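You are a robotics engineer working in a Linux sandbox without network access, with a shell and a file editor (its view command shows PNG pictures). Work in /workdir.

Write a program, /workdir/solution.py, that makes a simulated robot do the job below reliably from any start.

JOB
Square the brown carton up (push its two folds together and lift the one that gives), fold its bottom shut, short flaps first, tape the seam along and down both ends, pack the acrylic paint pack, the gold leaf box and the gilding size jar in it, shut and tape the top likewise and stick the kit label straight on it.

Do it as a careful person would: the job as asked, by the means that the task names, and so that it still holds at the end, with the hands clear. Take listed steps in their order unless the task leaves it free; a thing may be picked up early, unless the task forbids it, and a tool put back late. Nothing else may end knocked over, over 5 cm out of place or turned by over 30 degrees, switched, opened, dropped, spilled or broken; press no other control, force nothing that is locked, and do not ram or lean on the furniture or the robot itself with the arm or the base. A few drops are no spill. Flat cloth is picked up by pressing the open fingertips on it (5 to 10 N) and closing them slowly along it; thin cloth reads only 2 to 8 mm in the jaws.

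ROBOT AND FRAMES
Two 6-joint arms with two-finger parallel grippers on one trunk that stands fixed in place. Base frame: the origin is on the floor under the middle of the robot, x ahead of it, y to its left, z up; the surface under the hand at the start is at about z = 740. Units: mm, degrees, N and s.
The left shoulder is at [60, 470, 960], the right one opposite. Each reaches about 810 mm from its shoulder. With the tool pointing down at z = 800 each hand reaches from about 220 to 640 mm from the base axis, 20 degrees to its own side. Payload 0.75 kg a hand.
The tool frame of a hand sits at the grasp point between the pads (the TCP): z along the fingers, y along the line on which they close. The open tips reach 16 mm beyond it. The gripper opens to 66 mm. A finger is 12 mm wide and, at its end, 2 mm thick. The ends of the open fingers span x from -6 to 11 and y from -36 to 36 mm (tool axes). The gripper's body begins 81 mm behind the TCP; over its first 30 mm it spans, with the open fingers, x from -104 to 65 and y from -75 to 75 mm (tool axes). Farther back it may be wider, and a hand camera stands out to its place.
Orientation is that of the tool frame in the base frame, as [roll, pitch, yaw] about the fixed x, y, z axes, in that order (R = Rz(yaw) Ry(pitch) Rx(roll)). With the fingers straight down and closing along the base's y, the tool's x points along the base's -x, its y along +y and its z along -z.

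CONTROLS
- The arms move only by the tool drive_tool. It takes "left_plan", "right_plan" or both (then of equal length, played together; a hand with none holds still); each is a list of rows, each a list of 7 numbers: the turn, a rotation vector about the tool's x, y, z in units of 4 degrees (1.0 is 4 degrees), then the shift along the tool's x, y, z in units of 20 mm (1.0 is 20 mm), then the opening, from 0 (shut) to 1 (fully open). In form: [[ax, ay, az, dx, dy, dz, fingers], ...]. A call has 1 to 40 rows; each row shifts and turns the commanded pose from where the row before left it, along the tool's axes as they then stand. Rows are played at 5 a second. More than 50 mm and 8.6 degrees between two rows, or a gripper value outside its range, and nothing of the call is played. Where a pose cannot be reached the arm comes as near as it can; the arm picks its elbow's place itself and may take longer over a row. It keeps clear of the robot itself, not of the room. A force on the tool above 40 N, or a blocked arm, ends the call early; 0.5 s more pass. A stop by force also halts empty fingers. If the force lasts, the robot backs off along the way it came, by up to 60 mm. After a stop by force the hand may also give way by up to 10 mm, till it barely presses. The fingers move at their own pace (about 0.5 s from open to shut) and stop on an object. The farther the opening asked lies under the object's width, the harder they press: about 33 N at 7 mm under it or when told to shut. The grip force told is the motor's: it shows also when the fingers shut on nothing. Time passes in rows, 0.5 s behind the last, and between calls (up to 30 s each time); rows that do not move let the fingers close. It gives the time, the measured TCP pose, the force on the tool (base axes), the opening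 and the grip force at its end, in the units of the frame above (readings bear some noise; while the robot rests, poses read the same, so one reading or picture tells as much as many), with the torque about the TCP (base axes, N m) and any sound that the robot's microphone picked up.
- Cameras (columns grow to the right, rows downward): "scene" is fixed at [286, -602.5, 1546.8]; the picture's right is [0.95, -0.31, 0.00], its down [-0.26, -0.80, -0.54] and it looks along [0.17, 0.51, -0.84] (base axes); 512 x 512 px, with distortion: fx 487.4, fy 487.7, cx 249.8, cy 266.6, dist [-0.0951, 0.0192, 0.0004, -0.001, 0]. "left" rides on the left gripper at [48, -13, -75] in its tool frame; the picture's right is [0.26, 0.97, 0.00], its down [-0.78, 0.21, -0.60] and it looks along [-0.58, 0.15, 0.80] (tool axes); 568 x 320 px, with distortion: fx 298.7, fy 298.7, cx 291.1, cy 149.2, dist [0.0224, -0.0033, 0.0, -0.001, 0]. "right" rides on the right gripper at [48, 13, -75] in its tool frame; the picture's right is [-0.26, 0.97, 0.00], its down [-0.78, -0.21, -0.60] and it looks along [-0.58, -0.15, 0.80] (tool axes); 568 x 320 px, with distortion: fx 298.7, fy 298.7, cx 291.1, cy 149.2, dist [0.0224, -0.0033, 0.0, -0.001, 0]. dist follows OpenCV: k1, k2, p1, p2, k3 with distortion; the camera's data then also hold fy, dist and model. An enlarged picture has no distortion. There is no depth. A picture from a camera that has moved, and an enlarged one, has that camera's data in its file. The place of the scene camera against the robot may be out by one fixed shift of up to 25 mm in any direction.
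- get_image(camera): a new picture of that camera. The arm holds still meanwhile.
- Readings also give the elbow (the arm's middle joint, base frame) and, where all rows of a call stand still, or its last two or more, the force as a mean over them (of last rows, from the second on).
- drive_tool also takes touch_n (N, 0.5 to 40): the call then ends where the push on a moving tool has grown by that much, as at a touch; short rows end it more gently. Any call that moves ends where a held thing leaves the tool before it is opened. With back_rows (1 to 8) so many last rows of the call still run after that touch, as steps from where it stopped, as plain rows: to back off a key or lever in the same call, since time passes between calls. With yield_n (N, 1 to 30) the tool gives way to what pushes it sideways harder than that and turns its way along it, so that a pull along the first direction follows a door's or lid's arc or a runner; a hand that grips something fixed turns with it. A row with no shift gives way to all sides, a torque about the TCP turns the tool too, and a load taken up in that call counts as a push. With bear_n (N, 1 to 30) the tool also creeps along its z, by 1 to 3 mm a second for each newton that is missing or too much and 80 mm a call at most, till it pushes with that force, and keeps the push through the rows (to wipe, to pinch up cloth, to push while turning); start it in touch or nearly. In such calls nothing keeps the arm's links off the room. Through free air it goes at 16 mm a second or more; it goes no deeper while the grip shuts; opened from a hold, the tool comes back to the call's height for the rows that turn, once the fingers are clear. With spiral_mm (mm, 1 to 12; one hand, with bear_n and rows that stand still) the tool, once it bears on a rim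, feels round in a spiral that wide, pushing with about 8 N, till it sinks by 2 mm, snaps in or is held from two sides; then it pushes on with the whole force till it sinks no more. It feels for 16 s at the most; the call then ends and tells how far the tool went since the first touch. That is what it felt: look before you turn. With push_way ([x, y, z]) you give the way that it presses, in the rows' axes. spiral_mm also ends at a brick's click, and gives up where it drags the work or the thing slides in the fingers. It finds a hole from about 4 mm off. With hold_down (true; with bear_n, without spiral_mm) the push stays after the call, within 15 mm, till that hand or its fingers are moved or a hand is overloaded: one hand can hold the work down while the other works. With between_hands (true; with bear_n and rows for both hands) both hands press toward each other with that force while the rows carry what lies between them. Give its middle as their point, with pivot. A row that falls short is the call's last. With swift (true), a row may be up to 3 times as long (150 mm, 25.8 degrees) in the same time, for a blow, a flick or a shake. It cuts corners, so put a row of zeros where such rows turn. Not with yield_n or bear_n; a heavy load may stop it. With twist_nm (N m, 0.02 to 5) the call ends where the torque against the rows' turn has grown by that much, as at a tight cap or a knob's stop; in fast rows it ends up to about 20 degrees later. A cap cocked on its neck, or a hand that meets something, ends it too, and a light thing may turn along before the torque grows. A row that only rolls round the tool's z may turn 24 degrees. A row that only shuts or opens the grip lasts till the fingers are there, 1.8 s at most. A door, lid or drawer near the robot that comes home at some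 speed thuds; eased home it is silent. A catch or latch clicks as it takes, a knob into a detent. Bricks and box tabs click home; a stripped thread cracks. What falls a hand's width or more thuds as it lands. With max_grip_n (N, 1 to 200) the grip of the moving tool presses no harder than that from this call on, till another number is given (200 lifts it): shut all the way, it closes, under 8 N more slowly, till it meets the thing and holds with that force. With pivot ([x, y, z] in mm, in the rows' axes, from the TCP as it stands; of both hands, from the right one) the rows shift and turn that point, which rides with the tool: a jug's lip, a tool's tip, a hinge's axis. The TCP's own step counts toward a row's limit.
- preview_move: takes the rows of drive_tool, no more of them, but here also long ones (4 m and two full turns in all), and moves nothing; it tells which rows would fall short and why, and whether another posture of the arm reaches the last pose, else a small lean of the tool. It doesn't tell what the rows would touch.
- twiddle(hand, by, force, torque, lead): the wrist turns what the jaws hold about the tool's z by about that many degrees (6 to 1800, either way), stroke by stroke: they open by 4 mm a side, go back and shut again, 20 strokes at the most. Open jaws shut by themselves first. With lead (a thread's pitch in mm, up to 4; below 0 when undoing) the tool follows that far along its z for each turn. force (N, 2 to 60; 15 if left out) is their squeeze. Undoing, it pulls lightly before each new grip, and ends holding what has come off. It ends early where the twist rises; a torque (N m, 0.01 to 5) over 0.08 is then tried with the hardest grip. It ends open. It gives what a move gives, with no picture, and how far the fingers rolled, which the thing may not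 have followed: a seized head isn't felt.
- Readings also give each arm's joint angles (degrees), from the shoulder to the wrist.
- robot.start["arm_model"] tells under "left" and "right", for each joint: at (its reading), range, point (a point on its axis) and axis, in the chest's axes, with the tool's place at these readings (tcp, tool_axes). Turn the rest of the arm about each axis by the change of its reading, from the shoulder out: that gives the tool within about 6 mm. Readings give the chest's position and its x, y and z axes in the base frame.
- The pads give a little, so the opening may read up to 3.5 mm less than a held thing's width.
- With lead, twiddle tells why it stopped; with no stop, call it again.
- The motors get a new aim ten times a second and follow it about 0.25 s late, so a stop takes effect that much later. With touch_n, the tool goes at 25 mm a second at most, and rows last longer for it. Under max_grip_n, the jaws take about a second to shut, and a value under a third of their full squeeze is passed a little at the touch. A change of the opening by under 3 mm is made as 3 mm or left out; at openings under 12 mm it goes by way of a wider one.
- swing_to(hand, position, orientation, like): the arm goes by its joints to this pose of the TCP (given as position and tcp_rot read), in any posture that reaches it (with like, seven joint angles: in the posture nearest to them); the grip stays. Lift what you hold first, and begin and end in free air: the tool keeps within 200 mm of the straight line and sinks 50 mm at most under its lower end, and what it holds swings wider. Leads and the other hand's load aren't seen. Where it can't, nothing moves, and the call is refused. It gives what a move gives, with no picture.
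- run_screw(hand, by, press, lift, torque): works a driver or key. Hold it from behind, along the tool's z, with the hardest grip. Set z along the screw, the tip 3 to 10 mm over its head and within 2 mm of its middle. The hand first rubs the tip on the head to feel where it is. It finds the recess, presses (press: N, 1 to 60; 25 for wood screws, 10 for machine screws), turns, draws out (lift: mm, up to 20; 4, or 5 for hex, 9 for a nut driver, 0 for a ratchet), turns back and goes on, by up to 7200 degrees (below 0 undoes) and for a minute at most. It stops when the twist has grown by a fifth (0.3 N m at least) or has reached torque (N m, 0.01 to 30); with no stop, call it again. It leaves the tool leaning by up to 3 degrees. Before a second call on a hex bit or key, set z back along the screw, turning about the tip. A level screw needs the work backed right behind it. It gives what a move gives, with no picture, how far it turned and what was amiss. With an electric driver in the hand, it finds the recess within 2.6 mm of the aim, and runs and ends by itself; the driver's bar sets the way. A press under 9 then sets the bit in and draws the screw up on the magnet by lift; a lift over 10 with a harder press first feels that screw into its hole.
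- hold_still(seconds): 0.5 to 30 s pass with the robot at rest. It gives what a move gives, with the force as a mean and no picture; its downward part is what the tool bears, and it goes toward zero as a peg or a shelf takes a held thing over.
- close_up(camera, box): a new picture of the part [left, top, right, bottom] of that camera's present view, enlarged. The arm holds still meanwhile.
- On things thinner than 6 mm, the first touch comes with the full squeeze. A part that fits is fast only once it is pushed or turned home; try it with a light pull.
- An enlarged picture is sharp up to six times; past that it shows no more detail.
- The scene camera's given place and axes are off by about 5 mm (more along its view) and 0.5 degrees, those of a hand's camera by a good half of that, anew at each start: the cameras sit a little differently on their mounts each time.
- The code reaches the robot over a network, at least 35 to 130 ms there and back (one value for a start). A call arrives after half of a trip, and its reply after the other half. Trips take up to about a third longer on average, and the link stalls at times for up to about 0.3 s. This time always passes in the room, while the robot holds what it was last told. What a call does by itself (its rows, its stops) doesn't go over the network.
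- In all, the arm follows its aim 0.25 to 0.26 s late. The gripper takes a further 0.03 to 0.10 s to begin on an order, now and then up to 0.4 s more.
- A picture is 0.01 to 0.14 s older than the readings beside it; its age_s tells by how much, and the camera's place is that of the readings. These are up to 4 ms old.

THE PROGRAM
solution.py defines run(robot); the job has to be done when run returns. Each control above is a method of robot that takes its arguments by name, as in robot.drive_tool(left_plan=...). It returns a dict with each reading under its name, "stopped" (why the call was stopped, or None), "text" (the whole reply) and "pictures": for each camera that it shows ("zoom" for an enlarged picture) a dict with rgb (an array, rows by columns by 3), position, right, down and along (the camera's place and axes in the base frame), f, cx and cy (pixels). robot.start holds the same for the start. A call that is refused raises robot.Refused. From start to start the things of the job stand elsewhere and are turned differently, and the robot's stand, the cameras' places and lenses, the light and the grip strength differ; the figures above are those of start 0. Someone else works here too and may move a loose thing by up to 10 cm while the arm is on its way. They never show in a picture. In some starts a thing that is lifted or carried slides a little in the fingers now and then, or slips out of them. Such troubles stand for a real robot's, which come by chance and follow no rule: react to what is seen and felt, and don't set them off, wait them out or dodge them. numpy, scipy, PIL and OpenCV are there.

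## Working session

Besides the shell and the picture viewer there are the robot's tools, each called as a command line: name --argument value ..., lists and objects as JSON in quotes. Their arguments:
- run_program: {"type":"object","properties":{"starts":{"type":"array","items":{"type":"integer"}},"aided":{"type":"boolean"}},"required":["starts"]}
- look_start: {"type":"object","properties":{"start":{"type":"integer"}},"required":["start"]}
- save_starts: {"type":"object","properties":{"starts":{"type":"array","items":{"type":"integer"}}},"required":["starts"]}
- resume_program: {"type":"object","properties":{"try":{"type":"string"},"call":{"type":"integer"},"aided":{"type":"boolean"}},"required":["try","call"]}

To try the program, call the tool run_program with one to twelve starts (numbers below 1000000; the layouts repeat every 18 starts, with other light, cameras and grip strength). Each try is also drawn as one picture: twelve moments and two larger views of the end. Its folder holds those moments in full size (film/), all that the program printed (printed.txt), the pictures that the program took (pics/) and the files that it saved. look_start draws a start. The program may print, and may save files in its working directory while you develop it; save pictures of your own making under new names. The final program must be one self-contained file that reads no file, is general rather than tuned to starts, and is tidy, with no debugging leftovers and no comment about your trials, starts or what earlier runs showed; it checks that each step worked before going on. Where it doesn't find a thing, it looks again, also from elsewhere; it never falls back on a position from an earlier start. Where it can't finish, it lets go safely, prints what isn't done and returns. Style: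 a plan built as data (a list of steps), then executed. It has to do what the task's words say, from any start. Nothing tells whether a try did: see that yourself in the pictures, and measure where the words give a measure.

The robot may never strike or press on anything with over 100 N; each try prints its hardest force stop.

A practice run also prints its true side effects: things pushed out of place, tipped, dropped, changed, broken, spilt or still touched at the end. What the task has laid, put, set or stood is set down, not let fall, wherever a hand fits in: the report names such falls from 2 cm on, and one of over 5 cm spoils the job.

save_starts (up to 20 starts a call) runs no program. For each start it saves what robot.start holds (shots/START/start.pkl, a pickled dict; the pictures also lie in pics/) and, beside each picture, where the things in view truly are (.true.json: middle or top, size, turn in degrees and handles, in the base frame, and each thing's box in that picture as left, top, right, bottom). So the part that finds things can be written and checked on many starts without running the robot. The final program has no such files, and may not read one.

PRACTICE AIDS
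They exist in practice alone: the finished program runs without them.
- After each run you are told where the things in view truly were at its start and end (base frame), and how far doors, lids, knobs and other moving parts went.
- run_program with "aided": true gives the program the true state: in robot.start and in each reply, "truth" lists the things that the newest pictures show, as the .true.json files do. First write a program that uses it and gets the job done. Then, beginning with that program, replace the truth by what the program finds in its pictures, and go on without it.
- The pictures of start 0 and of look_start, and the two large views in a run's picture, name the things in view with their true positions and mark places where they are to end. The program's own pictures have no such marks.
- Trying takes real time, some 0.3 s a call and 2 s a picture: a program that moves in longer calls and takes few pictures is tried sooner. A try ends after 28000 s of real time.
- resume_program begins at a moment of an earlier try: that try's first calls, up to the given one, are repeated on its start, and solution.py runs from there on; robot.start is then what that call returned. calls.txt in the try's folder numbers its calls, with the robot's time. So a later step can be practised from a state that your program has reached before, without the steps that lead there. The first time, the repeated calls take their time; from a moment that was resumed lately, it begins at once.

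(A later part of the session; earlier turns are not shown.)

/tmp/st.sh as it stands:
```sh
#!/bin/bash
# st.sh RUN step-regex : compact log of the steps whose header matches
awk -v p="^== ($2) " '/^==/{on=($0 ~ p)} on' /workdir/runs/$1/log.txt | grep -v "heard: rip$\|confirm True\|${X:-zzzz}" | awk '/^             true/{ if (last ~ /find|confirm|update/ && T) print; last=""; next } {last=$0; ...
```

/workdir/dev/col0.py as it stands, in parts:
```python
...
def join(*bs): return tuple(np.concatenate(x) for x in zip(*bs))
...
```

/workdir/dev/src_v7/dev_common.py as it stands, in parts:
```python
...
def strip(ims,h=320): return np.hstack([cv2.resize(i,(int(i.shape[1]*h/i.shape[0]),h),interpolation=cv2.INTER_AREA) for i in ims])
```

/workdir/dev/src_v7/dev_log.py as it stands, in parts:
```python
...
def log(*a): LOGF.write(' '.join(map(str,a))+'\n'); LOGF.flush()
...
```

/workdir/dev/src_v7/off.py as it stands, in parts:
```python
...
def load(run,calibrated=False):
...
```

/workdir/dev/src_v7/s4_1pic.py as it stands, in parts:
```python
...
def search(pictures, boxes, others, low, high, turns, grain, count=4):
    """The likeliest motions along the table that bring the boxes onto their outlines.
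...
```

```bash
cd /workdir; cat src/s4_2eyes.py; ls; ls tries 2>/dev/null | tail -20
```

```text
# ---------------------------------------------------------------------------- looking

TABLE_LOW, TABLE_HIGH = vec(220, -720), vec(900, 480)       # where things may lie
LOOKOUTS = (((400, 80), (420, 280), (460, -470), (600, -200)),
            ((540, 180), (320, 200), (350, -600), (400, -250)),
            ((420, -60), (540, 380), (560, -580), (620, -20)))
LOOKS = np.array([aim(toward, dip, roll) for toward in range(0, 360, 30)
                  for dip in (42, 56, 70, 84) for roll in range(0, 360, 45)])
RESTS = [vec(inward, lean, elbow, 0, 75, 0) for inward in (10, -25, -60, -85)
         for lean, elbow in ((-35, 125), (-15, 95), (-50, 150))]
JOINT_ERROR, HAND_CAMERA_ERROR, SCENE_CAMERA_ERROR = (
    vec(1, 1, 1, 2.5, 2.5, 2.5), vec(2, 2, 3, .3, .3, .3), vec(14, 14, 14, .5, .5, .5))
SLIGHT = 400.0      # area by which a shape may disagree with the pictures
SLIPPAGE = vec(8, 2, 8, 4, 10, 4)       # how far a thing may shift and turn about the pads' middle


def extent(thing):
    """The middle of the thing, and how far it reaches from there."""
    corners = np.vstack([box.dots(1e3) for box in thing.boxes()])
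    middle = (corners.min(0) + corners.max(0)) / 2
    return middle, np.linalg.norm(corners - middle, axis=1).max()


def offset_between(first, second):
    """How far apart two estimates of a thing are, at the most."""
    corners = np.vstack([box.dots(1e3) for box in first.boxes()])
    return np.linalg.norm(place(second.pose @ invert(first.pose), corners) - corners, axis=1).max()


class Sighting(NamedTuple):
    thing: object
    fit: Fit

    def tell(self, thing):
        """If the sighting is sure, let the thing be as it was seen."""
        if self.fit.sure:
            vars(thing).update(vars(self.thing))
        return self.fit.sure


def best_sighting(sightings):
    return max(sightings, key=lambda sighting: sighting.fit.score, default=None)


class Eyes:
    """Finds the things with the cameras, moving the arms to see or to let see."""

    def __init__(self, rig, scene):
        self.rig, self.scene = rig, scene
        shots = rig.robot.start["pictures"]
        self.fixed = Camera("scene", None, shots["scene"])
        self.hands = {arm: Camera(arm.name, arm, shots[arm.name]) for arm in rig.arms}
        self.wide = Picture(self.fixed, shots["scene"], self.body())

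    def body(self):
        return np.vstack([arm.body(Load()) for arm in self.rig.arms])

    def snap(self, camera):
        shot = self.rig.call("get_image", camera=camera.name)["pictures"][camera.name]
        return Picture(camera, shot, self.body())

    def zoom(self, point, radius):
        """The fixed camera's picture of what lies round the point."""
        local = place(invert(self.wide.pose), point)
        limit = len(self.wide.shown)
        half = np.clip(self.wide.lens[0, 0] * radius / local[2], limit / 10, limit / 2)
        spot = self.wide.pixels(local).clip(half, limit - half)
        reply = self.rig.call("close_up", camera="scene", box=np.r_[spot - half, spot + half].round().tolist())
        return Picture(self.fixed, reply["pictures"]["zoom"], self.body())

    def glance(self, point, radius):
        """Pictures from those cameras that see the point as the arms stand."""
        def sees(arm):
            local = place(invert(arm.pose @ self.hands[arm].mount), point)
            return local[2] < 550 and np.hypot(*local[:2]) < .7 * local[2] + radius

        return [self.zoom(point, radius + 100)] + [
            self.snap(camera) for arm, camera in self.hands.items() if sees(arm)]

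    def viewpoints(self, arm, point, distances):
        """Joint angles, clear of everything, with which the hand's camera looks at the point."""
        poses = np.vstack([shift(*point) @ LOOKS @ back(distance) for distance in distances])
        joints = arm.solve(poses @ invert(self.hands[arm].mount))[0]
        joints = joints[((joints > JOINT_LOW + 10) & (joints < JOINT_HIGH - 10)).all(1)
                        & (joints[:, 2] > 30) & (np.abs(joints[:, 3]) < 100) & (joints[:, 4] > 20)]
        return self.clear(arm, joints)

    def clear(self, arm, joints):
        balls = arm.balls(joints, 1.0)
        return joints[(self.scene.room().gaps(balls, strict=True) > 35)
                      & (ball_gaps(balls, self.rig.other(arm).body()) > 50)]

    def take_place(self, arm, choices, point, radius):
        """Go to the nearest of the joint angles that leave the fixed camera its view."""
        eye = origin(self.wide.pose)
        rays = point + radius * np.vstack([NOWHERE, np.eye(3), -np.eye(3)[:2]]) - eye
        balls = arm.balls(choices, 1.0)
        aside = np.linalg.norm(np.cross(balls[..., None, :3] - eye, unit(rays)), axis=-1)
        blocked = (aside < balls[..., 3:] + 10).any(1).mean(1)
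        costs = sweep(choices - arm.joints) + 1200 * blocked
        for joints in choices[np.argsort(costs)[:4]]:
            with suppress(NoWay):
                return self.rig.travel(arm, joints, self.scene.room(), 1.0)
        raise NoWay(f"the {arm.name} arm cannot get to a place to look from")

    def rest(self, arm, point, radius=150):
        self.take_place(arm, self.clear(arm, np.array(RESTS)), point, radius)

    def face(self, arm, point, radius):
        """A picture of what lies round the point from that hand; none if it cannot get there."""
        choices = self.viewpoints(arm, point, np.maximum(vec(1.7, 2.2, 2.7) * radius, 250))
        if not len(choices):
            self.rest(arm, point, radius)
            return []
        self.take_place(arm, choices, point, radius)
        return [self.snap(self.hands[arm])]

    def inspect(self, arm, point, outward):
        """Close pictures of the point from several places, all as nearly `outward` of it as can be."""
        choices = self.viewpoints(arm, point, (220, 270, 330))
        eyes = origin(arm.hand(choices) @ self.hands[arm].mount)
        ranked = choices[np.argsort(-unit(eyes - point) @ outward)]
        for group in np.array_split(ranked[:30], 3):
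            with suppress(NoWay):
                self.take_place(arm, group, point, 0)
                yield self.snap(self.hands[arm])

    def watchers(self, y):
        """The free arms that can look at that part of the table."""
        return [arm for arm in self.rig.arms if arm.is_free and arm.side * y > -300]

    def views(self, point, radius):
        pictures = [picture for arm in self.watchers(point[1]) for picture in self.face(arm, point, radius)]
        return pictures + [self.zoom(point, radius + 100)]

    def surroundings(self, thing):
        return [self.scene.table] + ROBOT_BOXES + self.scene.boxes(thing)

    def refine(self, thing, pictures):
        result = fit(pictures, lambda values: thing.varied(values).boxes(), thing.spread,
                     (16, 9, 5, 3), self.surroundings(thing))
        return Sighting(thing.varied(result.values), result)

    def locate(self, thing, pictures, low=TABLE_LOW, high=TABLE_HIGH):
        """Matches for the thing between two corners on the table."""
        others = self.scene.boxes(thing)
        motions = search(pictures, thing.boxes(), self.surroundings(thing), low, high,
                         thing.turns, thing.grain)
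        sightings = [self.refine(thing.at(motion @ thing.pose), pictures) for motion in motions]
        return [sighting for sighting in sightings
                if gaps(as_balls(origin(sighting.thing.boxes()[0].pose)[None]), others) > 14]

    def near_by(self, thing, pictures):
        """The best match for the thing in the shape it is believed to have."""
        spot, best = origin(thing.boxes()[0].pose)[:2], self.refine(thing, pictures)
        if best.fit.share < .8:
            best = best_sighting([best] + self.locate(thing, pictures, spot - 150, spot + 150))
        return best if best.fit.share > .88 else self.refine(best.thing, pictures)

    def reshape(self, best, pictures):
        """Try other shapes for as long as they account for more of what the pictures show."""
        middle, radius = extent(best.thing)
        seen = Silhouette(pictures, middle, radius + 90, *self.surroundings(best.thing))

        def misfit(thing):
            return seen.misfit(thing.boxes())

        while best.thing.rivals() and misfit(best.thing) > SLIGHT:
            rival = max((self.refine(shape, pictures) for shape in sorted(best.thing.rivals(), key=misfit)[:10]),
                        key=lambda sighting: sighting.fit.share - misfit(sighting.thing) / 5e3)
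            if misfit(rival.thing) > .8 * misfit(best.thing) - SLIGHT / 2:
                break
            best = rival
        return best

    def sight(self, postures, pictures):
        """The best match for a thing in the first of the postures or, while that is poor, in the others."""
        sightings = []
        for guess in postures:
            sighting = self.near_by(guess, pictures)
            if not sightings or sighting.fit.share > SURE:
                sightings.append(self.reshape(sighting, pictures))
            if best_sighting(sightings).fit.share > PLAIN:
                break
        return best_sighting(sightings)

    def find(self, thing):
        """Bring what is believed about the thing up to date."""
        middle, radius = extent(thing)
        pictures = self.glance(middle, radius)
        sighting = self.sight([thing], pictures)
        if not sighting.fit.plain:
            guess = sighting.thing if sighting.fit.sure else thing
            sighting = self.sight(guess.postures(), self.views(*extent(guess)))
        if not sighting.tell(thing):
            self.discover([thing])

    def update(self, thing):
        """Correct what is believed about the thing by what shows as the arms stand."""
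        self.near_by(thing, self.glance(*extent(thing))).tell(thing)

    def in_hand(self, thing, arm, grip):
        """The thing's pose as the cameras show it in the hand, which took it with the pose `grip`."""
        def held(values):
            return thing.at(arm.pose @ back(PADS) @ nudge(values) @ invert(grip @ back(PADS)))

        result = fit(self.glance(*extent(held(np.zeros(6)))), lambda values: held(values).boxes(),
                     SLIPPAGE, (25, 16, 9, 5, 3, 3), BACKDROP)
        return Sighting(held(result.values), result)

    def confirm(self, thing, tolerance, leniency):
        """Whether the thing is where it is believed to be, by what shows as the arms stand."""
        sighting = self.refine(thing, self.glance(*extent(thing)))
        near = offset_between(thing, sighting.thing) < tolerance + leniency + sighting.fit.doubt
        sighting.tell(thing)
        return sighting.fit.shown < 12 or (near and sighting.fit.share > SURE - .09 * leniency)

    def discover(self, things, pictures=()):
        """Search the whole table for the things, from ever more places."""
        missing, pictures = list(things), list(pictures)
        for spots in LOOKOUTS:
            for x, y in spots:
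                arm = self.rig.left if y > -100 else self.rig.right
                if arm.is_free:
                    pictures += self.face(arm, vec(x, y, TABLE), 160)
            pictures.append(self.snap(self.fixed))
            for thing in list(missing):
                best = best_sighting(sighting for posture in thing.postures()
                                     for sighting in self.locate(posture, pictures))
                if best and (self.sight([best.thing], pictures).tell(thing)
                             or self.sight([best.thing], self.views(*extent(best.thing))).tell(thing)):
                    missing = [other for other in missing if other is not thing]
            if not missing:
                return pictures
        raise Trouble("cannot find the " + " and the ".join(thing.name for thing in missing))

    def table_edges(self, pictures):
        """How near and how far to the left the table shows."""
        xs, ys = np.arange(150, 900, 5.0), np.arange(-900, 650, 5.0)
        grid = np.stack(np.meshgrid(xs, ys, [TABLE], indexing="ij"), -1)[:, :, 0]
        shows = np.any([picture.shares("table", grid) > .6 for picture in pictures], 0)
        return xs[shows.sum(1) > 40].min(), ys[shows.sum(0) > 20].max()

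    def calibration_views(self, arm, point, count=10):
        """Pictures of what lies at the point from postures that differ much."""
        self.rest(self.rig.other(arm), point)
        choices, chosen = self.viewpoints(arm, point, (300, 350, 400, 470)), [arm.joints]
        for _ in range(min(count, len(choices))):
            apart = np.linalg.norm((choices[:, None] - chosen) * vec(2, 2, 1.5, 1, 1, .6), axis=-1)
            chosen.append(choices[apart.min(1).argmax()])
        chosen, pictures = chosen[1:], []
        while chosen:
            joints = chosen.pop(np.argmin(sweep(np.array(chosen) - arm.joints)))
            with suppress(NoWay):
                self.rig.travel(arm, joints, self.scene.room(), 1.0)
                pictures.append(self.snap(self.hands[arm]))
        return pictures

    def calibrate(self, carton, pictures):
        """Find the errors of joints and cameras with which all pictures show one flat carton."""
        def sketch(values):
            rows = values[12:].reshape(5, 6).copy()
            self.fixed.error = rows[0]
            for i, (arm, camera) in enumerate(self.hands.items()):
                arm.offsets, camera.error = rows[1 + i], rows[3 + i]
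            return carton.varied(values[:12]).boxes()

        spread = np.r_[2 * carton.spread, SCENE_CAMERA_ERROR, JOINT_ERROR, JOINT_ERROR,
                       HAND_CAMERA_ERROR, HAND_CAMERA_ERROR]
        result = fit(pictures, sketch, spread, (55, 40, 25, 14, 8, 5, 3, 3), self.surroundings(carton))
        sketch(result.values)
        for arm in self.rig.arms:
            arm.start_afresh()
        return carton.varied(result.values[:12])

    def spot_flat_carton(self):
        """Roughly where the flat carton lies; the cameras need not agree yet."""
        guess = Carton.lying(shift(z=TABLE), FLAT)
        for x, y in ((430, -130), (450, -280), (450, 20)):
            pictures = self.views(vec(x, y, TABLE), 190)
            best = best_sighting(s for picture in pictures for s in self.locate(guess, [picture]))
            if best and best.fit.sure:
                return best.thing
        raise Trouble("cannot find the flat carton")

    def survey(self):
        """Calibrate arms and cameras on the flat carton, then find everything else."""
        scene, arms = self.scene, self.rig.arms
        for arm in arms:
            self.rig.swing(arm, arm.joints)
        carton = self.spot_flat_carton()
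        middle = origin(carton.pose)
        pictures = [picture for arm in arms for picture in self.calibration_views(arm, middle)]
        self.rest(self.rig.right, middle)
        pictures.append(self.zoom(middle, 230))
        carton = self.calibrate(carton, pictures)
        scene.near_edge, _ = self.table_edges(pictures)
        scene.carton = self.calibrate(carton, pictures)
        require(self.refine(scene.carton, pictures).fit.share > .8, "the pictures of the flat carton do not agree")
        paint, box, jar = scene.items
        things = [scene.feeder, scene.gun, scene.leaflet, paint, jar, box]
        scene.near_edge, scene.left_edge = self.table_edges(pictures + self.discover(things, pictures[::3]))
        scene.unseen = []
__pycache__
dev
pics
runs
shots
solution.py
src
start0
v
```

```bash
cd /workdir; ls runs | tail -30; T=1 /tmp/st.sh 102_start110 '16|17|18|19|20' | head -120
```

```text
096_start94
096_start95
097_start93
098_start100
098_start101
098_start102
098_start103
098_start104
098_start105
098_start106
098_start107
098_start96
098_start97
098_start98
098_start99
099_start100
100_start100
101_start97
102_start101
102_start102
102_start104
102_start106
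102_start108
102_start109
102_start110
102_start111
102_start112
102_start113
102_start115
102_start98
== 16 draw it over for taping (call 586, t 1221)
 602 take l [211 26 885] e[-1.1 -1 0.7] r0.6 F[-1 6 4] w2.3 | r [467 -65 887] e[-0.5 -2.2 2.6] r0.3 F[16 7 0] w2.3
 STOP stopped in row 25 (left hand): the force on the tool passed its limit at 43 N (the readings are from after the stop); the commanded pose is now 
 603 move l [257 43 907] e[0 0 0] r0.0 F[1 0 2] w3.0 | r [436 -86 905] e[0 0 0] r0.0 F[-9 -3 1] w2.3
!! Setback at 'draw it over for taping': a move was stopped: stopped in row 25 (left hand): the force on the tool passed its limit at 43 N (the readin
 true up [341.7 -25.5 803.3] az 106.3 tilt 5 sh 92 fl [14 -32 1 -48] [90 90 0 90]
 605 away r [452 -138 953] e[6 0.4 10.6] r1.6 F[10 4 -3] w14.0
 606 away l [243 91 951] e[-1.3 -4.3 7.5] r1.2 F[3 -6 -3] w14.8
 606 find None [102/122 d1.3 n16 p3] up [349.4 -23.7 792.2] az 100.9 tilt 0 sh 93 fl [3 -31 5 -34] [90 90 90 90]
 true up [349.1 -22.9 792.3] az 101.1 tilt 0 sh 92 fl [2 -32 -10 -36] [90 90 0 90]
== 16 draw it over for taping (call 609, t 1275)
 623 take l [266 46 896] e[3.5 0.8 1.6] r0.5 F[-2 5 3] w0.0 | r [440 -92 897] e[1.3 0.2 1.9] r0.7 F[-6 -5 1] w2.5
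!! Setback at 'draw it over for taping': the jaws have missed a flap
 true up [343.5 -25.4 792.3] az 104.1 tilt 0 sh 92 fl [2 -33 -10 -36] [90 90 0 90]
 625 away r [443 -132 948] e[-0.9 2.3 1] r0.4 F[1 2 -4] w14.7
 626 away l [255 97 936] e[0.7 -0.9 3.2] r0.6 F[3 -6 -3] w12.7
 626 find None [288/327 d0.8 n2 p3] up [351.2 -26.1 792.2] az 102.5 tilt 0 sh 93 fl [2 -30 -11 -35] [90 90 90 90]
 true up [350.2 -26.7 792.3] az 102.6 tilt 0 sh 92 fl [2 -32 -10 -36] [90 90 90 90]
== 16 draw it over for taping (call 636, t 1331)
 652 take l [249 35 894] e[1.2 -1.6 0.5] r0.4 F[-1 6 2] w2.3 | r [443 -91 898] e[0.3 1.2 3.3] r0.6 F[-5 -4 2] w2.3
 654 move l [257 -138 896] e[3.6 -0.5 2.2] r0.4 F[-1 12 2] w2.3 | r [489 -181 898] e[2.1 2 3.7] r0.5 F[-13 -5 0] w2.3
 659 find None [127/131 d0.9 n1 p3] up [371.9 -158.9 792.2] az 123.5 tilt 0 sh 93 fl [-6 -31 -13 -35] [90 90 90 90]
 true up [372.5 -159.9 792.3] az 123.8 tilt 0 sh 92 fl [-6 -32 -13 -36] [90 90 90 90]
== 17 fold the short top flaps (call 662, t 1375)
 678 fold l [323 -111 826] e[1.8 -1.1 9.1] r0.7 F[6 -14 2] w0.0 | r [397 -222 817] e[-1.1 2.6 0.3] r0.3 F[-3 2 5] w0.0
 680 find None [84/89 d1.1 n1 p3] up [374 -159.3 792.2] az 123.6 tilt 0 sh 93 fl [-4 76 -15 76] [90 90 90 90]
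 true up [372.4 -160.2 792.2] az 123.7 tilt 0 sh 92 fl [-6 67 -13 75] [90 90 0 90]
== 18 fold the long top flaps (call 683, t 1425)
 700 press r [397 -146 836] e[2.4 -0.6 2.6] r0.4 F[2 1 6] w65.4
 703 fold l [303 -105 855] e[-3.8 -1.4 -1.5] r1.0 F[-5 6 6] w2.5
 704 update None [109/113 d0.7 n1 p3] up [370.5 -153.6 792.2] az 123.5 tilt 0 sh 93 fl [-5 88 76 88] [90 90 90 90]
 true up [370.4 -155.1 793] az 123.7 tilt 0 sh 92 fl [-6 88 73 89] [90 90 90 90]
 716 fold r [442 -210 865] e[1.4 -2 -0.1] r0.8 F[3 1 3] w2.3
 717 update None [103/117 d0.8 n2 p3] up [367.4 -156.1 792.2] az 122.7 tilt 0 sh 93 fl [66 88 40 88] [90 90 90 90]
 true up [367.8 -156.7 792.6] az 122.8 tilt 0 sh 92 fl [64 89 42 88] [90 90 0 0]
 729 catch l [325 -111 876] e[-2.2 -3.1 6.3] r0.9 F[0 -3 5] w62.7
 731 press l [325 -104 849] e[-9 0.4 -3.1] r1.8 F[4 -10 10] w50.6
 731 find None [76/80 d0.9 n1 p3] up [364.4 -150 792.2] az 121.9 tilt 0 sh 93 fl [90 90 90 90] [90 90 90 90]
 true up [364.5 -150.5 792.4] az 121.9 tilt 0 sh 92 fl [90 90 90 90] [0 90 0 0]
== 19 tape the top (call 734, t 1517)
 735 confirm False [107/169 d1.0 n1 p3] tape gun [472.9 -433.6] 29 err [1.8 0.3] 0.9
 738 find None [194/268 d0.6 n6 p2] tape gun [472.8 -432.5] 28 err [1.7 1.3] 0.6
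 759 lift r [455 -463 858] e[0.4 -0.6 -1.4] r0.4 F[0 0 -10] w21.7
 766 seat r [350 -310 990] e[1.5 -0.9 -2.4] r0.7 F[-6 -6 -6] w21.7
 767 round r [472 -303 977] e[-0.3 0.9 0.7] r0.7 F[-8 -3 -5] w21.7
 771 update None [49/52 d1.2 n1 p2] up [364.1 -149.2 792.2] az 122.0 tilt 0 sh 93 fl [90 90 90 90] [90 90 90 90]
 true up [363.9 -149 792.2] az 121.8 tilt 0 sh 92 fl [90 90 90 90] [0 90 0 0]
 773 in_hand [52/104 p3] [-2.5 -0.1 1.1 -0.4 0.8 -1.2] nominal [-144 1 -36] seen [-146 1 -35] true slant -85 roller [-142 0 -33]
 heard: rip, rip, rip, rip
 778 start r [389 -166 1029] e[5.8 -7.8 -0.8] r2.2 F[-4 -7 -4] w21.7
 779 away l [332 -105 900] e[-1.5 -1.1 -1.4] r0.7 F[0 0 -6] w62.7
 786 press l [382 -67 850] e[0.3 0.9 -1.7] r0.2 F[-5 4 15] w0.0
 786 update None [105/125 d0.7 n2 p2] up [364.2 -147.7 792.2] az 121.4 tilt 0 sh 93 fl [90 90 90 90] [90 90 90 90]
 true up [364 -148.5 792.2] az 121.8 tilt 0 sh 92 fl [90 90 90 90] [0 90 0 90]
 788 in_hand [69/111 p3] [-2.7 0.6 -3.8 -0.2 -1.6 0.1] nominal [-12 -4 11] seen [-10 -8 15] true slant -97 roller [-15 -6 13]
 heard: rip, rip
 794 finish r [293 6 989] e[8.3 -0.3 10.5] r3.3 F[-2 17 -5] w22.2
 heard: snap
 801 down r [454 -463 761] e[-1.2 -0 1] r0.1 F[-5 2 2] w21.7
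 804 find None [123/124 d0.6 n1 p2] up [364.1 -148 792.2] az 121.5 tilt 0 sh 93 fl [90 90 90 90] [90 90 90 90]
 true up [364 -148.6 792.2] az 121.7 tilt 0 sh 92 fl [90 90 90 90] [0 90 0 0]
 806 tape_shows False (6 calls)
!! Setback at 'tape the top': it has not worked
 true up [360.5 -148.3 792.1] az 122.0 tilt 0 sh 92 fl [90 90 90 90] [0 0 0 0]
 814 away r [456 -468 901] e[0.9 -5.6 1.6] r1.4 F[0 1 -6] w43.6
 815 away l [274 32 1017] e[1.1 -0.1 0.2] r0.4 F[1 0 -5] w66.0
 815 find None [236/251 d0.6 n1 p3] up [364.8 -149.1 792.2] az 121.8 tilt 0 sh 92 fl [90 90 90 90] [90 90 90 90]
 true up [364 -148.6 792.1] az 121.7 tilt 0 sh 92 fl [90 90 90 90] [0 0 0 0]
== 16 draw it over for taping (call 818, t 1664)
!! Setback at 'draw it over for taping': no room or reach to shut and tape the carton
 true up [360.5 -148.3 792.1] az 122.0 tilt 0 sh 92 fl [90 90 90 90] [0 0 0 0]
 820 away r [456 -468 951] e[0.6 -5.2 1.8] r1.5 F[1 2 -5] w55.6
 821 away l [275 33 1068] e[1.3 0.4 1.3] r0.5 F[1 0 -4] w66.0
 821 find None [277/284 d0.5 n1 p3] up [364.7 -148.6 792.2] az 121.8 tilt 0 sh 92 fl [90 90 90 90] [90 90 90 90]
 true up [364 -148.6 792.1] az 121.7 tilt 0 sh 92 fl [90 90 90 90] [0 0 0 0]
== 16 draw it over for taping (call 824, t 1673)
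!! Setback at 'draw it over for taping': no room or reach to shut and tape the carton
 true up [360.5 -148.3 792.1] az 122.0 tilt 0 sh 92 fl [90 90 90 90] [0 0 0 0]
 826 away r [455 -469 1002] e[0.3 -6.2 2.5] r2.0 F[1 0 -5] w63.6
 827 away l [273 31 1117] e[-0 -1 -0.2] r0.3 F[-1 5 -4] w66.0
 827 find None [288/296 d0.5 n1 p3] up [364.7 -148.7 792.2] az 122.0 tilt 0 sh 92 fl [90 90 90 90] [90 90 90 90]
 true up [364 -148.6 792.1] az 121.7 tilt 0 sh 92 fl [90 90 90 90] [0 0 0 0]
== 16 draw it over for taping (call 830, t 1682)
!! Setback at 'draw it over for taping': no room or reach to shut and tape the carton
 true up [360.5 -148.3 792.1] az 122.0 tilt 0 sh 92 fl [90 90 90 90] [0 0 0 0]
 832 away r [456 -468 1050] e[1.1 -5.1 1] r1.6 F[0 1 -4] w63.6
 833 away l [273 30 1166] e[-0.2 -2.2 -0.6] r0.2 F[-2 10 -7] w66.0
 833 find None [280/290 d0.5 n1 p3] up [364.6 -147.9 792.2] az 121.8 tilt 0 sh 92 fl [90 90 90 90] [90 90 90 90]
 true up [364 -148.6 792.1] az 121.7 tilt 0 sh 92 fl [90 90 90 90] [0 0 0 0]
== 16 draw it over for taping (call 836, t 1692)
!! Setback at 'draw it over for taping': no room or reach to shut and tape the carton
 true up [360.5 -148.3 792.1] az 122.0 tilt 0 sh 92 fl [90 90 90 90] [0 0 0 0]
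enough
```

```bash
cd /workdir; ls runs/102_start110 | grep -v "^p0\|^ck" | tail -40 | tr '\n' ' '; ls runs/102_start110/pics | tail -40 | tr '\n' ' '; T=1 /tmp/st.sh 102_start108 '19|20' | head -60; cat dev/sheet.py
```

```text
look_0606_find.jpg look_0611_confirm.jpg look_0619_confirm.jpg look_0626_find.jpg look_0640_confirm.jpg look_0648_confirm.jpg look_0659_find.jpg look_0666_confirm.jpg look_0674_confirm.jpg look_0680_find.jpg look_0688_confirm.jpg look_0696_confirm.jpg look_0704_update.jpg look_0717_update.jpg look_0731_find.jpg look_0735_confirm.jpg look_0738_find.jpg look_0745_confirm.jpg look_0753_confirm.jpg look_0771_update.jpg look_0773_inhand.jpg look_0786_update.jpg look_0788_inhand.jpg look_0804_find.jpg look_0806_tape_shows.jpg look_0815_find.jpg look_0821_find.jpg look_0827_find.jpg look_0833_find.jpg pics printed.txt snap_0604_setback.jpg snap_0624_setback.jpg snap_0813_setback.jpg snap_0819_setback.jpg snap_0825_setback.jpg snap_0831_setback.jpg snap_0837_setback.jpg solution.py start.pkl 861_left.json 861_left.png 863_left.json 863_left.png 865_left.json 865_left.png 866_scene.json 866_scene.png 869_zoom.json 869_zoom.png 870_left.json 870_left.png 871_right.json 871_right.png 872_scene.json 872_scene.png 875_zoom.json 875_zoom.png 876_left.json 876_left.png 877_right.json 877_right.png 878_scene.json 878_scene.png 881_zoom.json 881_zoom.png 882_left.json 882_left.png 883_right.json 883_right.png 884_scene.json 884_scene.png 887_zoom.json 887_zoom.png 888_left.json 888_left.png 889_right.json 889_right.png 890_scene.json 890_scene.png == 19 tape the top (call 682, t 1341)
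 683 confirm False [184/217 d0.7 n1 p2] tape gun [461.4 -553.5] 34 err [-0.2 -2.3] -0.1
 685 find None [184/217 d0.7 n2 p2] tape gun [461.3 -553.5] 34 err [-0.2 -2.4] -0.1
 700 lift r [444 -583 856] e[-2.1 2.3 -3.1] r0.8 F[0 2 -10] w21.8
 707 seat r [355 -314 991] e[-0.6 -1.2 -1.2] r0.3 F[-6 -5 -6] w21.8
 708 round r [478 -302 976] e[-2.3 -0.1 0.3] r0.5 F[-8 -4 -5] w21.8
 709 update None [96/114 d0.9 n2 p2] up [364.6 -151.2 792.2] az 124.1 tilt 0 sh 92 fl [90 90 90 90] [90 90 90 90]
 true up [365.1 -152.5 792.3] az 124.0 tilt 0 sh 92 fl [90 90 90 90] [90 90 90 0]
 711 in_hand [89/157 p3] [0.5 0.4 0.9 -0.7 0.1 -0.2] nominal [-142 -0 -36] seen [-141 -0 -36] true slant -85 roller [-141 -2 -37]
 heard: rip, rip, rip, rip
 716 start r [388 -162 1034] e[2.5 0.4 3.8] r0.7 F[-4 -6 0] w21.8
 717 away l [329 -108 899] e[-3.3 -1.5 -2.6] r0.5 F[0 0 -6] w61.2
 723 press l [380 -70 852] e[1 -0.7 0.3] r0.7 F[-5 6 14] w0.0
 723 update None [118/134 d0.9 n2 p2] up [364.1 -150.5 792.2] az 123.9 tilt 0 sh 92 fl [90 90 90 90] [90 90 90 90]
 true up [364.9 -152.1 792.3] az 123.7 tilt 0 sh 92 fl [90 90 90 90] [90 90 90 0]
 725 in_hand [64/116 p3] [3.5 0.7 4.5 -0.1 0.1 0.3] nominal [-2 -5 17] seen [-0 -5 11] true slant -94 roller [-2 -5 12]
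 heard: rip, rip, rip, rip, rip
 heard: snap
 731 finish r [284 0 990] e[3.2 -1.3 0.5] r1.0 F[1 14 -4] w22.8
 740 down r [447 -584 763] e[0.5 1.2 2.8] r0.5 F[-4 2 3] w21.8
 743 find None [118/130 d0.9 n1 p2] up [364.4 -150.7 792.2] az 124.0 tilt 0 sh 92 fl [90 90 90 90] [90 90 90 90]
 true up [364.8 -152.2 792.3] az 123.7 tilt 0 sh 92 fl [90 90 90 0] [90 90 90 0]
 745 tape_shows False (6 calls)
!! Setback at 'tape the top': it has not worked
 true up [365.7 -151.3 792.2] az 123.8 tilt 0 sh 92 fl [90 90 90 0] [0 0 0 0]
 753 away r [446 -584 901] e[-0.6 1 2] r0.5 F[-2 1 -5] w43.2
 754 away l [244 13 1014] e[-0.6 -0.4 -2] r0.2 F[-1 1 -6] w65.8
 754 find None [218/233 d0.7 n1 p2] up [364.9 -151.8 792.2] az 124.0 tilt 0 sh 93 fl [90 90 90 90] [90 90 90 90]
 true up [364.8 -152.3 792.2] az 123.7 tilt 0 sh 92 fl [90 90 90 0] [0 0 0 0]
 756 find None [220/233 d0.7 n1 p2] up [364.7 -151.5 792.2] az 124.0 tilt 0 sh 93 fl [90 90 90 90] [90 90 90 90]
 true up [364.8 -152.3 792.2] az 123.7 tilt 0 sh 92 fl [90 90 90 0] [0 0 0 0]
 758 find None [222/233 d0.7 n1 p2] up [364.8 -151.5 792.2] az 124.0 tilt 0 sh 93 fl [90 90 90 90] [90 90 90 90]
 true up [364.8 -152.3 792.2] az 123.7 tilt 0 sh 92 fl [90 90 90 0] [0 0 0 0]
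 760 find None [218/233 d0.7 n1 p2] up [364.7 -151.3 792.2] az 124.0 tilt 0 sh 93 fl [90 90 90 90] [90 90 90 90]
 true up [364.8 -152.3 792.2] az 123.7 tilt 0 sh 92 fl [90 90 90 0] [0 0 0 0]
 762 tape_shows False (6 calls)
== 19 tape the top (call 768, t 1488)
 775 catch l [319 -107 873] e[-4.4 -2.8 3.2] r0.5 F[1 -3 3] w62.8
 776 press l [319 -99 850] e[-11.3 0.6 -1.3] r2.0 F[3 -10 10] w50.2
 776 update None [91/106 d0.9 n2 p2] up [363.1 -148.1 792.2] az 123.7 tilt 0 sh 92 fl [90 90 90 90] [90 90 90 90]
 true up [363.3 -149.2 792.2] az 123.5 tilt 0 sh 92 fl [90 90 90 0] [0 0 0 0]
 779 confirm False [173/220 d0.7 n1 p2] tape gun [465.3 -553.4] 33 err [-0.2 -1.2] -0.8
 781 find None [180/221 d0.7 n2 p2] tape gun [465.8 -552.8] 33 err [0.3 -0.7] -0.7
 796 lift r [449 -583 860] e[-1.8 1 0.4] r0.5 F[2 0 -10] w21.8
 803 seat r [353 -311 987] e[1.2 -2.8 -5.2] r0.9 F[-6 -5 -6] w21.8
 804 round r [478 -302 971] e[1.6 -3.6 -5.2] r0.3 F[-9 -2 -6] w21.8
 807 update None [92/116 d1.0 n6 p2] up [362.6 -146.9 792.2] az 123.6 tilt 0 sh 92 fl [90 90 90 90] [90 90 90 90]
 true up [363 -148 792.2] az 123.4 tilt 0 sh 92 fl [90 90 90 0] [0 0 0 0]
 809 in_hand [90/161 p3] [0.2 0.3 1.2 -0.9 0.1 -0.8] nominal [-142 -0 -36] seen [-142 0 -37] true slant -85 roller [-141 -1 -37]
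 heard: rip, rip, rip, rip
 814 start r [385 -160 1034] e[1.8 -2 3.1] r1.0 F[-3 -6 0] w21.8
 815 away l [328 -100 902] e[-1.8 -0.4 0.6] r0.6 F[1 0 -5] w62.5
 822 press l [379 -64 852] e[1.2 0.4 0.3] r0.8 F[-5 4 16] w0.0
 822 update None [116/132 d0.9 n2 p2] up [362.2 -146.4 792.2] az 123.5 tilt 0 sh 92 fl [90 90 90 90] [90 90 90 90]
 true up [362.7 -148.1 792.3] az 123.2 tilt 0 sh 92 fl [90 90 90 0] [0 0 0 0]
 824 in_hand [62/113 p3] [2.1 0.4 5.2 -0.3 -0.2 0.3] nominal [-3 -3 16] seen [-1 -6 11] true slant -94 roller [-1 -3 12]
 heard: rip, rip, rip, rip
 heard: snap
 830 finish r [280 2 990] e[0.5 -1.1 1.8] r1.0 F[-1 16 -3] w23.0
 838 down r [451 -584 762] e[1 0.2 1.7] r0.6 F[-5 3 4] w21.8
#!/usr/bin/env python3
"""sheet.py out cols cellw files... : contact sheet"""
import sys,cv2,numpy as np,os
out,cols,w=sys.argv[1],int(sys.argv[2]),int(sys.argv[3]); fs=sys.argv[4:]
ims=[]
for f in fs:
    im=cv2.imread(f); s=w/im.shape[1]; im=cv2.resize(im,None,fx=s,fy=s,interpolation=cv2.INTER_AREA if s<1 else cv2.INTER_CUBIC)
    cv2.putText(im,os.path.basename(f)[:-4],(4,14),0,0.5,(0,255,255),1); ims.append(im)
rows=[]
for i in range(0,len(ims),cols):
    r=ims[i:i+cols]; h=max(x.shape[0] for x in r); c=np.zeros((h,w*cols,3),np.uint8)
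    for j,x in enumerate(r): c[:x.shape[0],j*w:j*w+min(w,x.shape[1])]=x[:,:w]
    rows.append(c)
cv2.imwrite('/workdir/v/'+out+'.jpg',np.vstack(rows),[1,90])
```

```bash
cd /workdir; python - <<'E'
import pickle,cv2,glob,numpy as np
ims=[]
for r,ns in (('102_start110',(808,810,812)),('102_start108',(747,749,751))):
    row=[]
    for n in ns:
        fs=glob.glob(f'runs/{r}/p{n:04d}.pkl')
        if not fs: print(r,n,'none',sorted(glob.glob(f'runs/{r}/p0{n//10}*'))); continue
        row.append(pickle.load(open(fs[0],'rb'))['shot']['rgb'][...,::-1])
    ims.append(np.hstack(row))
cv2.imwrite('v/a.jpg',np.vstack(ims))
E
```

```text
(no output)
```

View /workdir/v/a.jpg

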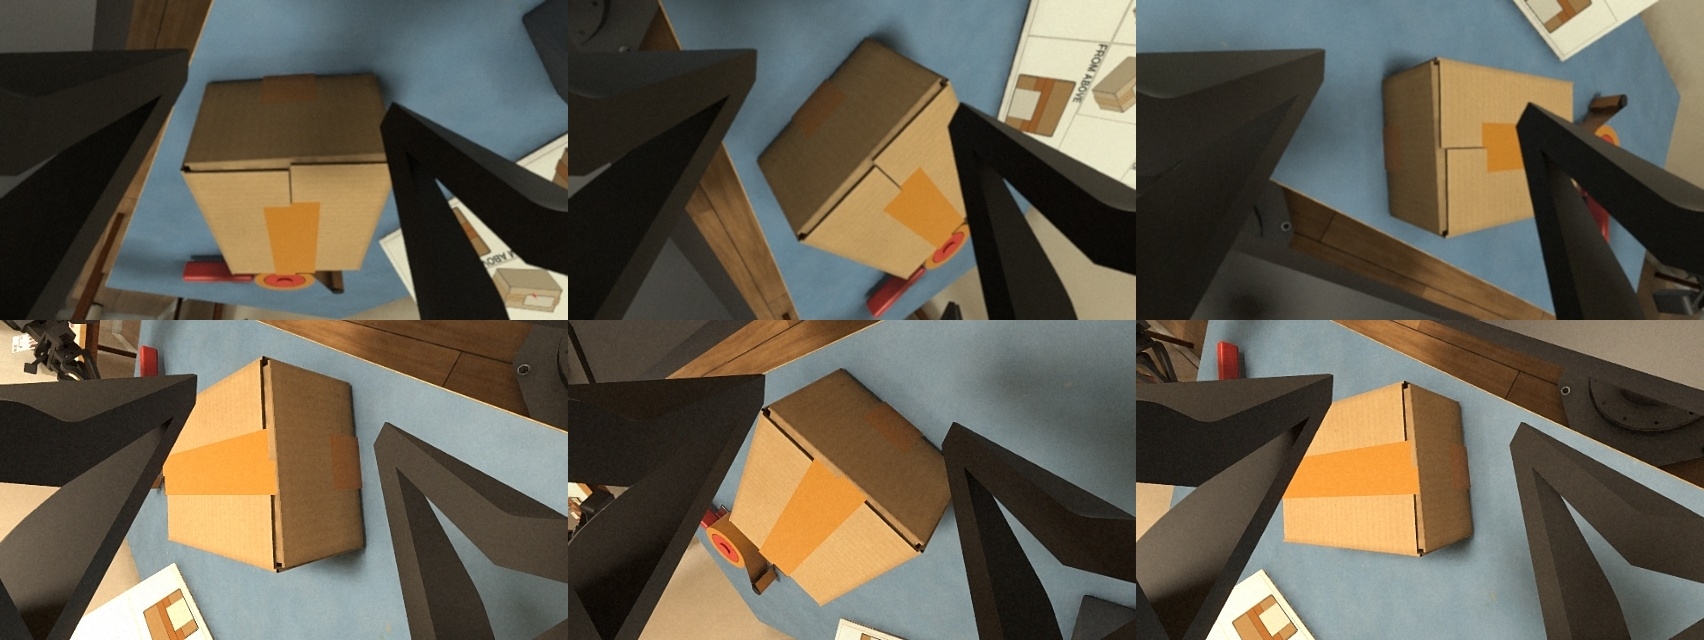

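```bash
cd /workdir; python - <<'E'
import glob,re
for f in sorted(glob.glob('runs/09[0-9]_*/log.txt')+glob.glob('runs/10*/log.txt')):
    L=open(f).read().split('\n')
    for i,l in enumerate(L):
        if re.search(r'\d+ finish ',l):
            ih=[x for x in L[max(0,i-12):i] if 'in_hand' in x]
            heard=[x.split('heard:')[1].strip() for x in L[i-3:i] if 'heard' in x]
            res=[re.search(r'tape_shows (\w+) \((\d+)',x).groups() for x in L[i:i+16] if 'tape_shows' in x]
            st=[x for x in L[:i] if x.startswith('==')][-1][:5]
            m=re.search(r'nominal (\[.*?\]) seen (\[.*?\]) true slant (\S+) roller (\[.*?\])',ih[-1]) if ih else None
            sq=lambda s:re.sub(r'\s+',' ',s).replace('. ',' ').replace('.]',']').replace('[ ','[')
            print(f[5:-8],st,sq(re.search(r' e\[.*',l).group(0)),'|',sq(m.group(2)) if m else '',m.group(4) if m else '',sum(h.count('rip') for h in heard),'S' if any('snap' in h for h in heard) else '-',' '.join(r[0][0]+r[1] for r in res[:2]))
E
```

```text
093_start72 == 7   e[-2.8 1 3.2] r0.4 F[-2 18 0] w22.1 | [-10 5 15] [-9 4 13] 5 S 
093_start73 == 7   e[6.2 -4.5 -0.3] r1.6 F[1 18 -1] w23.6 | [-24 21 12] [-42 11 13] 6 S 
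093_start74 == 7   e[1.4 -1.5 3.7] r0.8 F[-1 17 0] w22.4 | [-12 -5 14] [-10 -6 13] 6 S 
093_start77 == 7   e[0.3 -2.1 1.6] r1.1 F[-1 14 -2] w22.1 | [-2 -1 19] [-7 4 12] 6 S 
096_start90 == 7   e[0.4 1.8 3.1] r0.9 F[-1 15 1] w21.6 | [-8 -8 14] [-6 -12 13] 5 S T2 T3
096_start90 == 19  e[1.3 -3.6 -6.5] r2.6 F[0 16 -5] w22.8 | [-13 -3 14] [-12 -7 13] 7 S T2 T3
096_start91 == 7   e[-1.1 -2.2 2 ] r0.6 F[-1 16 1] w22.2 | [-5 2 13] [0 -4 13] 5 S 
096_start92 == 7   e[-0.8 -3.1 0.2] r1.7 F[-2 15 1] w21.8 | [-10 -1 12] [-10 -0 13] 6 S T2 T2
096_start92 == 19  e[2.2 -4.6 1.5] r1.2 F[-1 14 -2] w21.8 | [-6 -1 11] [-5 -1 12] 6 S T2 T2
096_start93 == 7   e[-1.3 -1.8 2.2] r0.8 F[-2 17 0] w22.4 | [-12 -5 13] [-13 -6 13] 6 S T2 T2
096_start94 == 7   e[3.5 -1.9 3.3] r1.6 F[-1 13 -1] w22.7 | [-8 -6 13] [-8 -6 13] 6 S T2 T4
096_start95 == 7   e[2.4 -2.5 3.2] r0.7 F[-1 17 -1] w21.8 | [-15 -5 13] [-11 -7 12] 5 S 
098_start100 == 7   e[3.6 -2.1 1.7] r1.0 F[-1 16 0] w22.1 | [-5 -8 11] [-1 -7 12] 6 S T2 T4
098_start100 == 19  e[-0.8 -1.8 1.9] r1.2 F[-3 14 -2] w22.4 | [-6 -8 12] [-5 -9 13] 6 S T2 T4
098_start103 == 7   e[5.5 -3.1 1.2] r1.1 F[1 16 -3] w23.3 | [-5 -13 19] [-4 -10 13] 7 S T2 T2
098_start103 == 19  e[-0 -2.8 -1.6] r1.2 F[0 14 -4] w23.2 | [2 -4 15] [2 -3 12] 6 S T2 T2
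098_start105 == 7   e[-4.3 -0.2 3.9] r0.8 F[-2 17 0] w22.1 | [-1 3 13] [-2 5 13] 6 - T2 T2
098_start105 == 19  e[-2.3 -2.2 -0.1] r1.8 F[-4 15 -2] w22.1 | [-6 -5 13] [-6 -4 13] 5 S T2 T2
098_start106 == 7   e[-0.6 1 0.2] r1.2 F[-1 18 0] w21.8 | [-8 -5 16] [-8 -10 13] 5 S T2 T3
098_start107 == 7   e[-1.2 -1.3 5.2] r1.0 F[-1 15 0] w22.0 | [1 -14 15] [-2 -9 12] 6 S T2 T2
098_start107 == 19  e[0.5 -0.8 3.6] r0.8 F[-1 12 -4] w22.0 | [1 -6 16] [-1 -6 14] 7 S 
098_start96 == 7   e[1.7 -1.8 -2 ] r1.1 F[-1 18 -1] w22.8 | [-13 -4 16] [-14 -0 13] 7 S T2 T2
098_start96 == 19  e[1.8 -0.8 3.7] r0.6 F[-2 15 -4] w22.8 | [-8 -7 17] [-11 -4 13] 6 S 
098_start97 == 7   e[8.1 -8 -5.8] r2.0 F[2 15 -2] w21.8 | [-6 17 -2] [-8 17 -5] 0 S F6
098_start99 == 7   e[1.5 -1.9 1.7] r0.7 F[0 16 -1] w21.8 | [-8 -5 16] [-6 -7 13] 6 S T2 T3
098_start99 == 19  e[0.1 -2.6 -1.8] r2.0 F[-2 14 -3] w22.3 | [-7 -5 16] [-5 -9 13] 6 S T2 T3
101_start97 == 7   e[-2.6 0.9 0.7] r0.6 F[-2 17 -1] w21.8 | [-8 -2 16] [-11 -3 13] 6 S T2 T3
102_start102 == 7   e[0.7 -3 3.2] r1.0 F[-1 17 1] w22.0 | [-10 -3 12] [-11 -4 12] 6 S T2 T5
102_start102 == 19  e[-2.4 0.3 2.6] r1.1 F[-2 16 -1] w22.4 | [-4 0 14] [-6 0 13] 6 S T2 T5
102_start104 == 7   e[-0.8 -0.4 0 ] r1.6 F[-1 17 0] w22.0 | [-8 -5 13] [-6 -13 13] 5 S 
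102_start106 == 7   e[0.1 -2.4 -4.7] r2.0 F[0 18 -2] w21.8 | [-11 1 15] [-10 -8 13] 6 S T2 T3
102_start106 == 19  e[-2.2 -0.3 0.6] r1.8 F[-3 15 -4] w22.2 | [-12 -6 15] [-13 -9 13] 6 S T2 T3
102_start108 == 7   e[5.2 -3.5 -0.9] r1.8 F[0 16 -1] w22.8 | [-15 -6 11] [-14 -5 13] 6 S T2 T2
102_start108 == 19  e[3.2 -1.3 0.5] r1.0 F[1 14 -4] w22.8 | [-0 -5 11] [-2 -5 12] 5 S F6
102_start108 == 19  e[0.5 -1.1 1.8] r1.0 F[-1 16 -3] w23.0 | [-1 -6 11] [-1 -3 12] 5 S T2 T2
102_start109 == 7   e[3.2 -4.2 2.3] r1.1 F[0 16 0] w22.0 | [-8 -1 12] [-7 1 13] 6 S T2 T2
102_start109 == 19  e[-2.1 -1 3.4] r1.3 F[-1 13 -2] w22.2 | [-6 -1 13] [-7 -2 13] 6 S T2 T2
102_start110 == 7   e[-2.3 -0.8 2.4] r0.4 F[-2 17 0] w21.8 | [-11 -3 15] [-13 -5 12] 6 S T2 T2
102_start110 == 19  e[8.3 -0.3 10.5] r3.3 F[-2 17 -5] w22.2 | [-10 -8 15] [-15 -6 13] 2 - F6
102_start111 == 7   e[0.7 -0.6 -3.4] r1.5 F[-1 17 -1] w22.0 | [-8 0 14] [-7 -5 13] 6 S T2 T2
102_start111 == 19  e[-0.8 -1.3 4.5] r1.3 F[-2 15 -2] w22.2 | [-9 -6 15] [-8 -12 13] 6 S T2 T2
102_start112 == 7   e[-0.6 -1.2 -0.1] r0.8 F[-1 15 -2] w22.1 | [-0 -12 16] [-2 -16 13] 5 S T2 T2
102_start112 == 19  e[-4.7 1.5 3.2] r0.7 F[-3 16 -3] w22.1 | [2 -3 16] [-2 -2 13] 6 S T2 T2
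102_start113 == 7   e[1.4 -2 -4.6] r1.7 F[0 16 -2] w22.1 | [-11 5 17] [-15 -2 12] 6 S T2 T2
102_start113 == 19  e[-0.8 -1.4 1.7] r1.2 F[-1 15 -4] w22.5 | [-9 -8 17] [-9 -11 13] 6 S T2 T2
102_start115 == 7   e[0.9 -0.5 2.9] r1.1 F[-2 16 -1] w22.4 | [-8 -12 17] [-15 -13 13] 6 S T2 T3
102_start115 == 19  e[1.4 0.6 -0.7] r1.3 F[-2 15 -4] w22.9 | [1 -9 17] [-1 -9 13] 8 S T2 T4
102_start98 == 7   e[-1.8 -0.8 -4.2] r1.8 F[-1 16 -3] w23.0 | [-2 8 16] [-8 -0 13] 7 S T2 T2
102_start98 == 19  e[1.3 -0.3 10.2] r1.5 F[-2 15 -3] w22.7 | [-1 -5 16] [-4 -9 14] 4 S T2 T2
```

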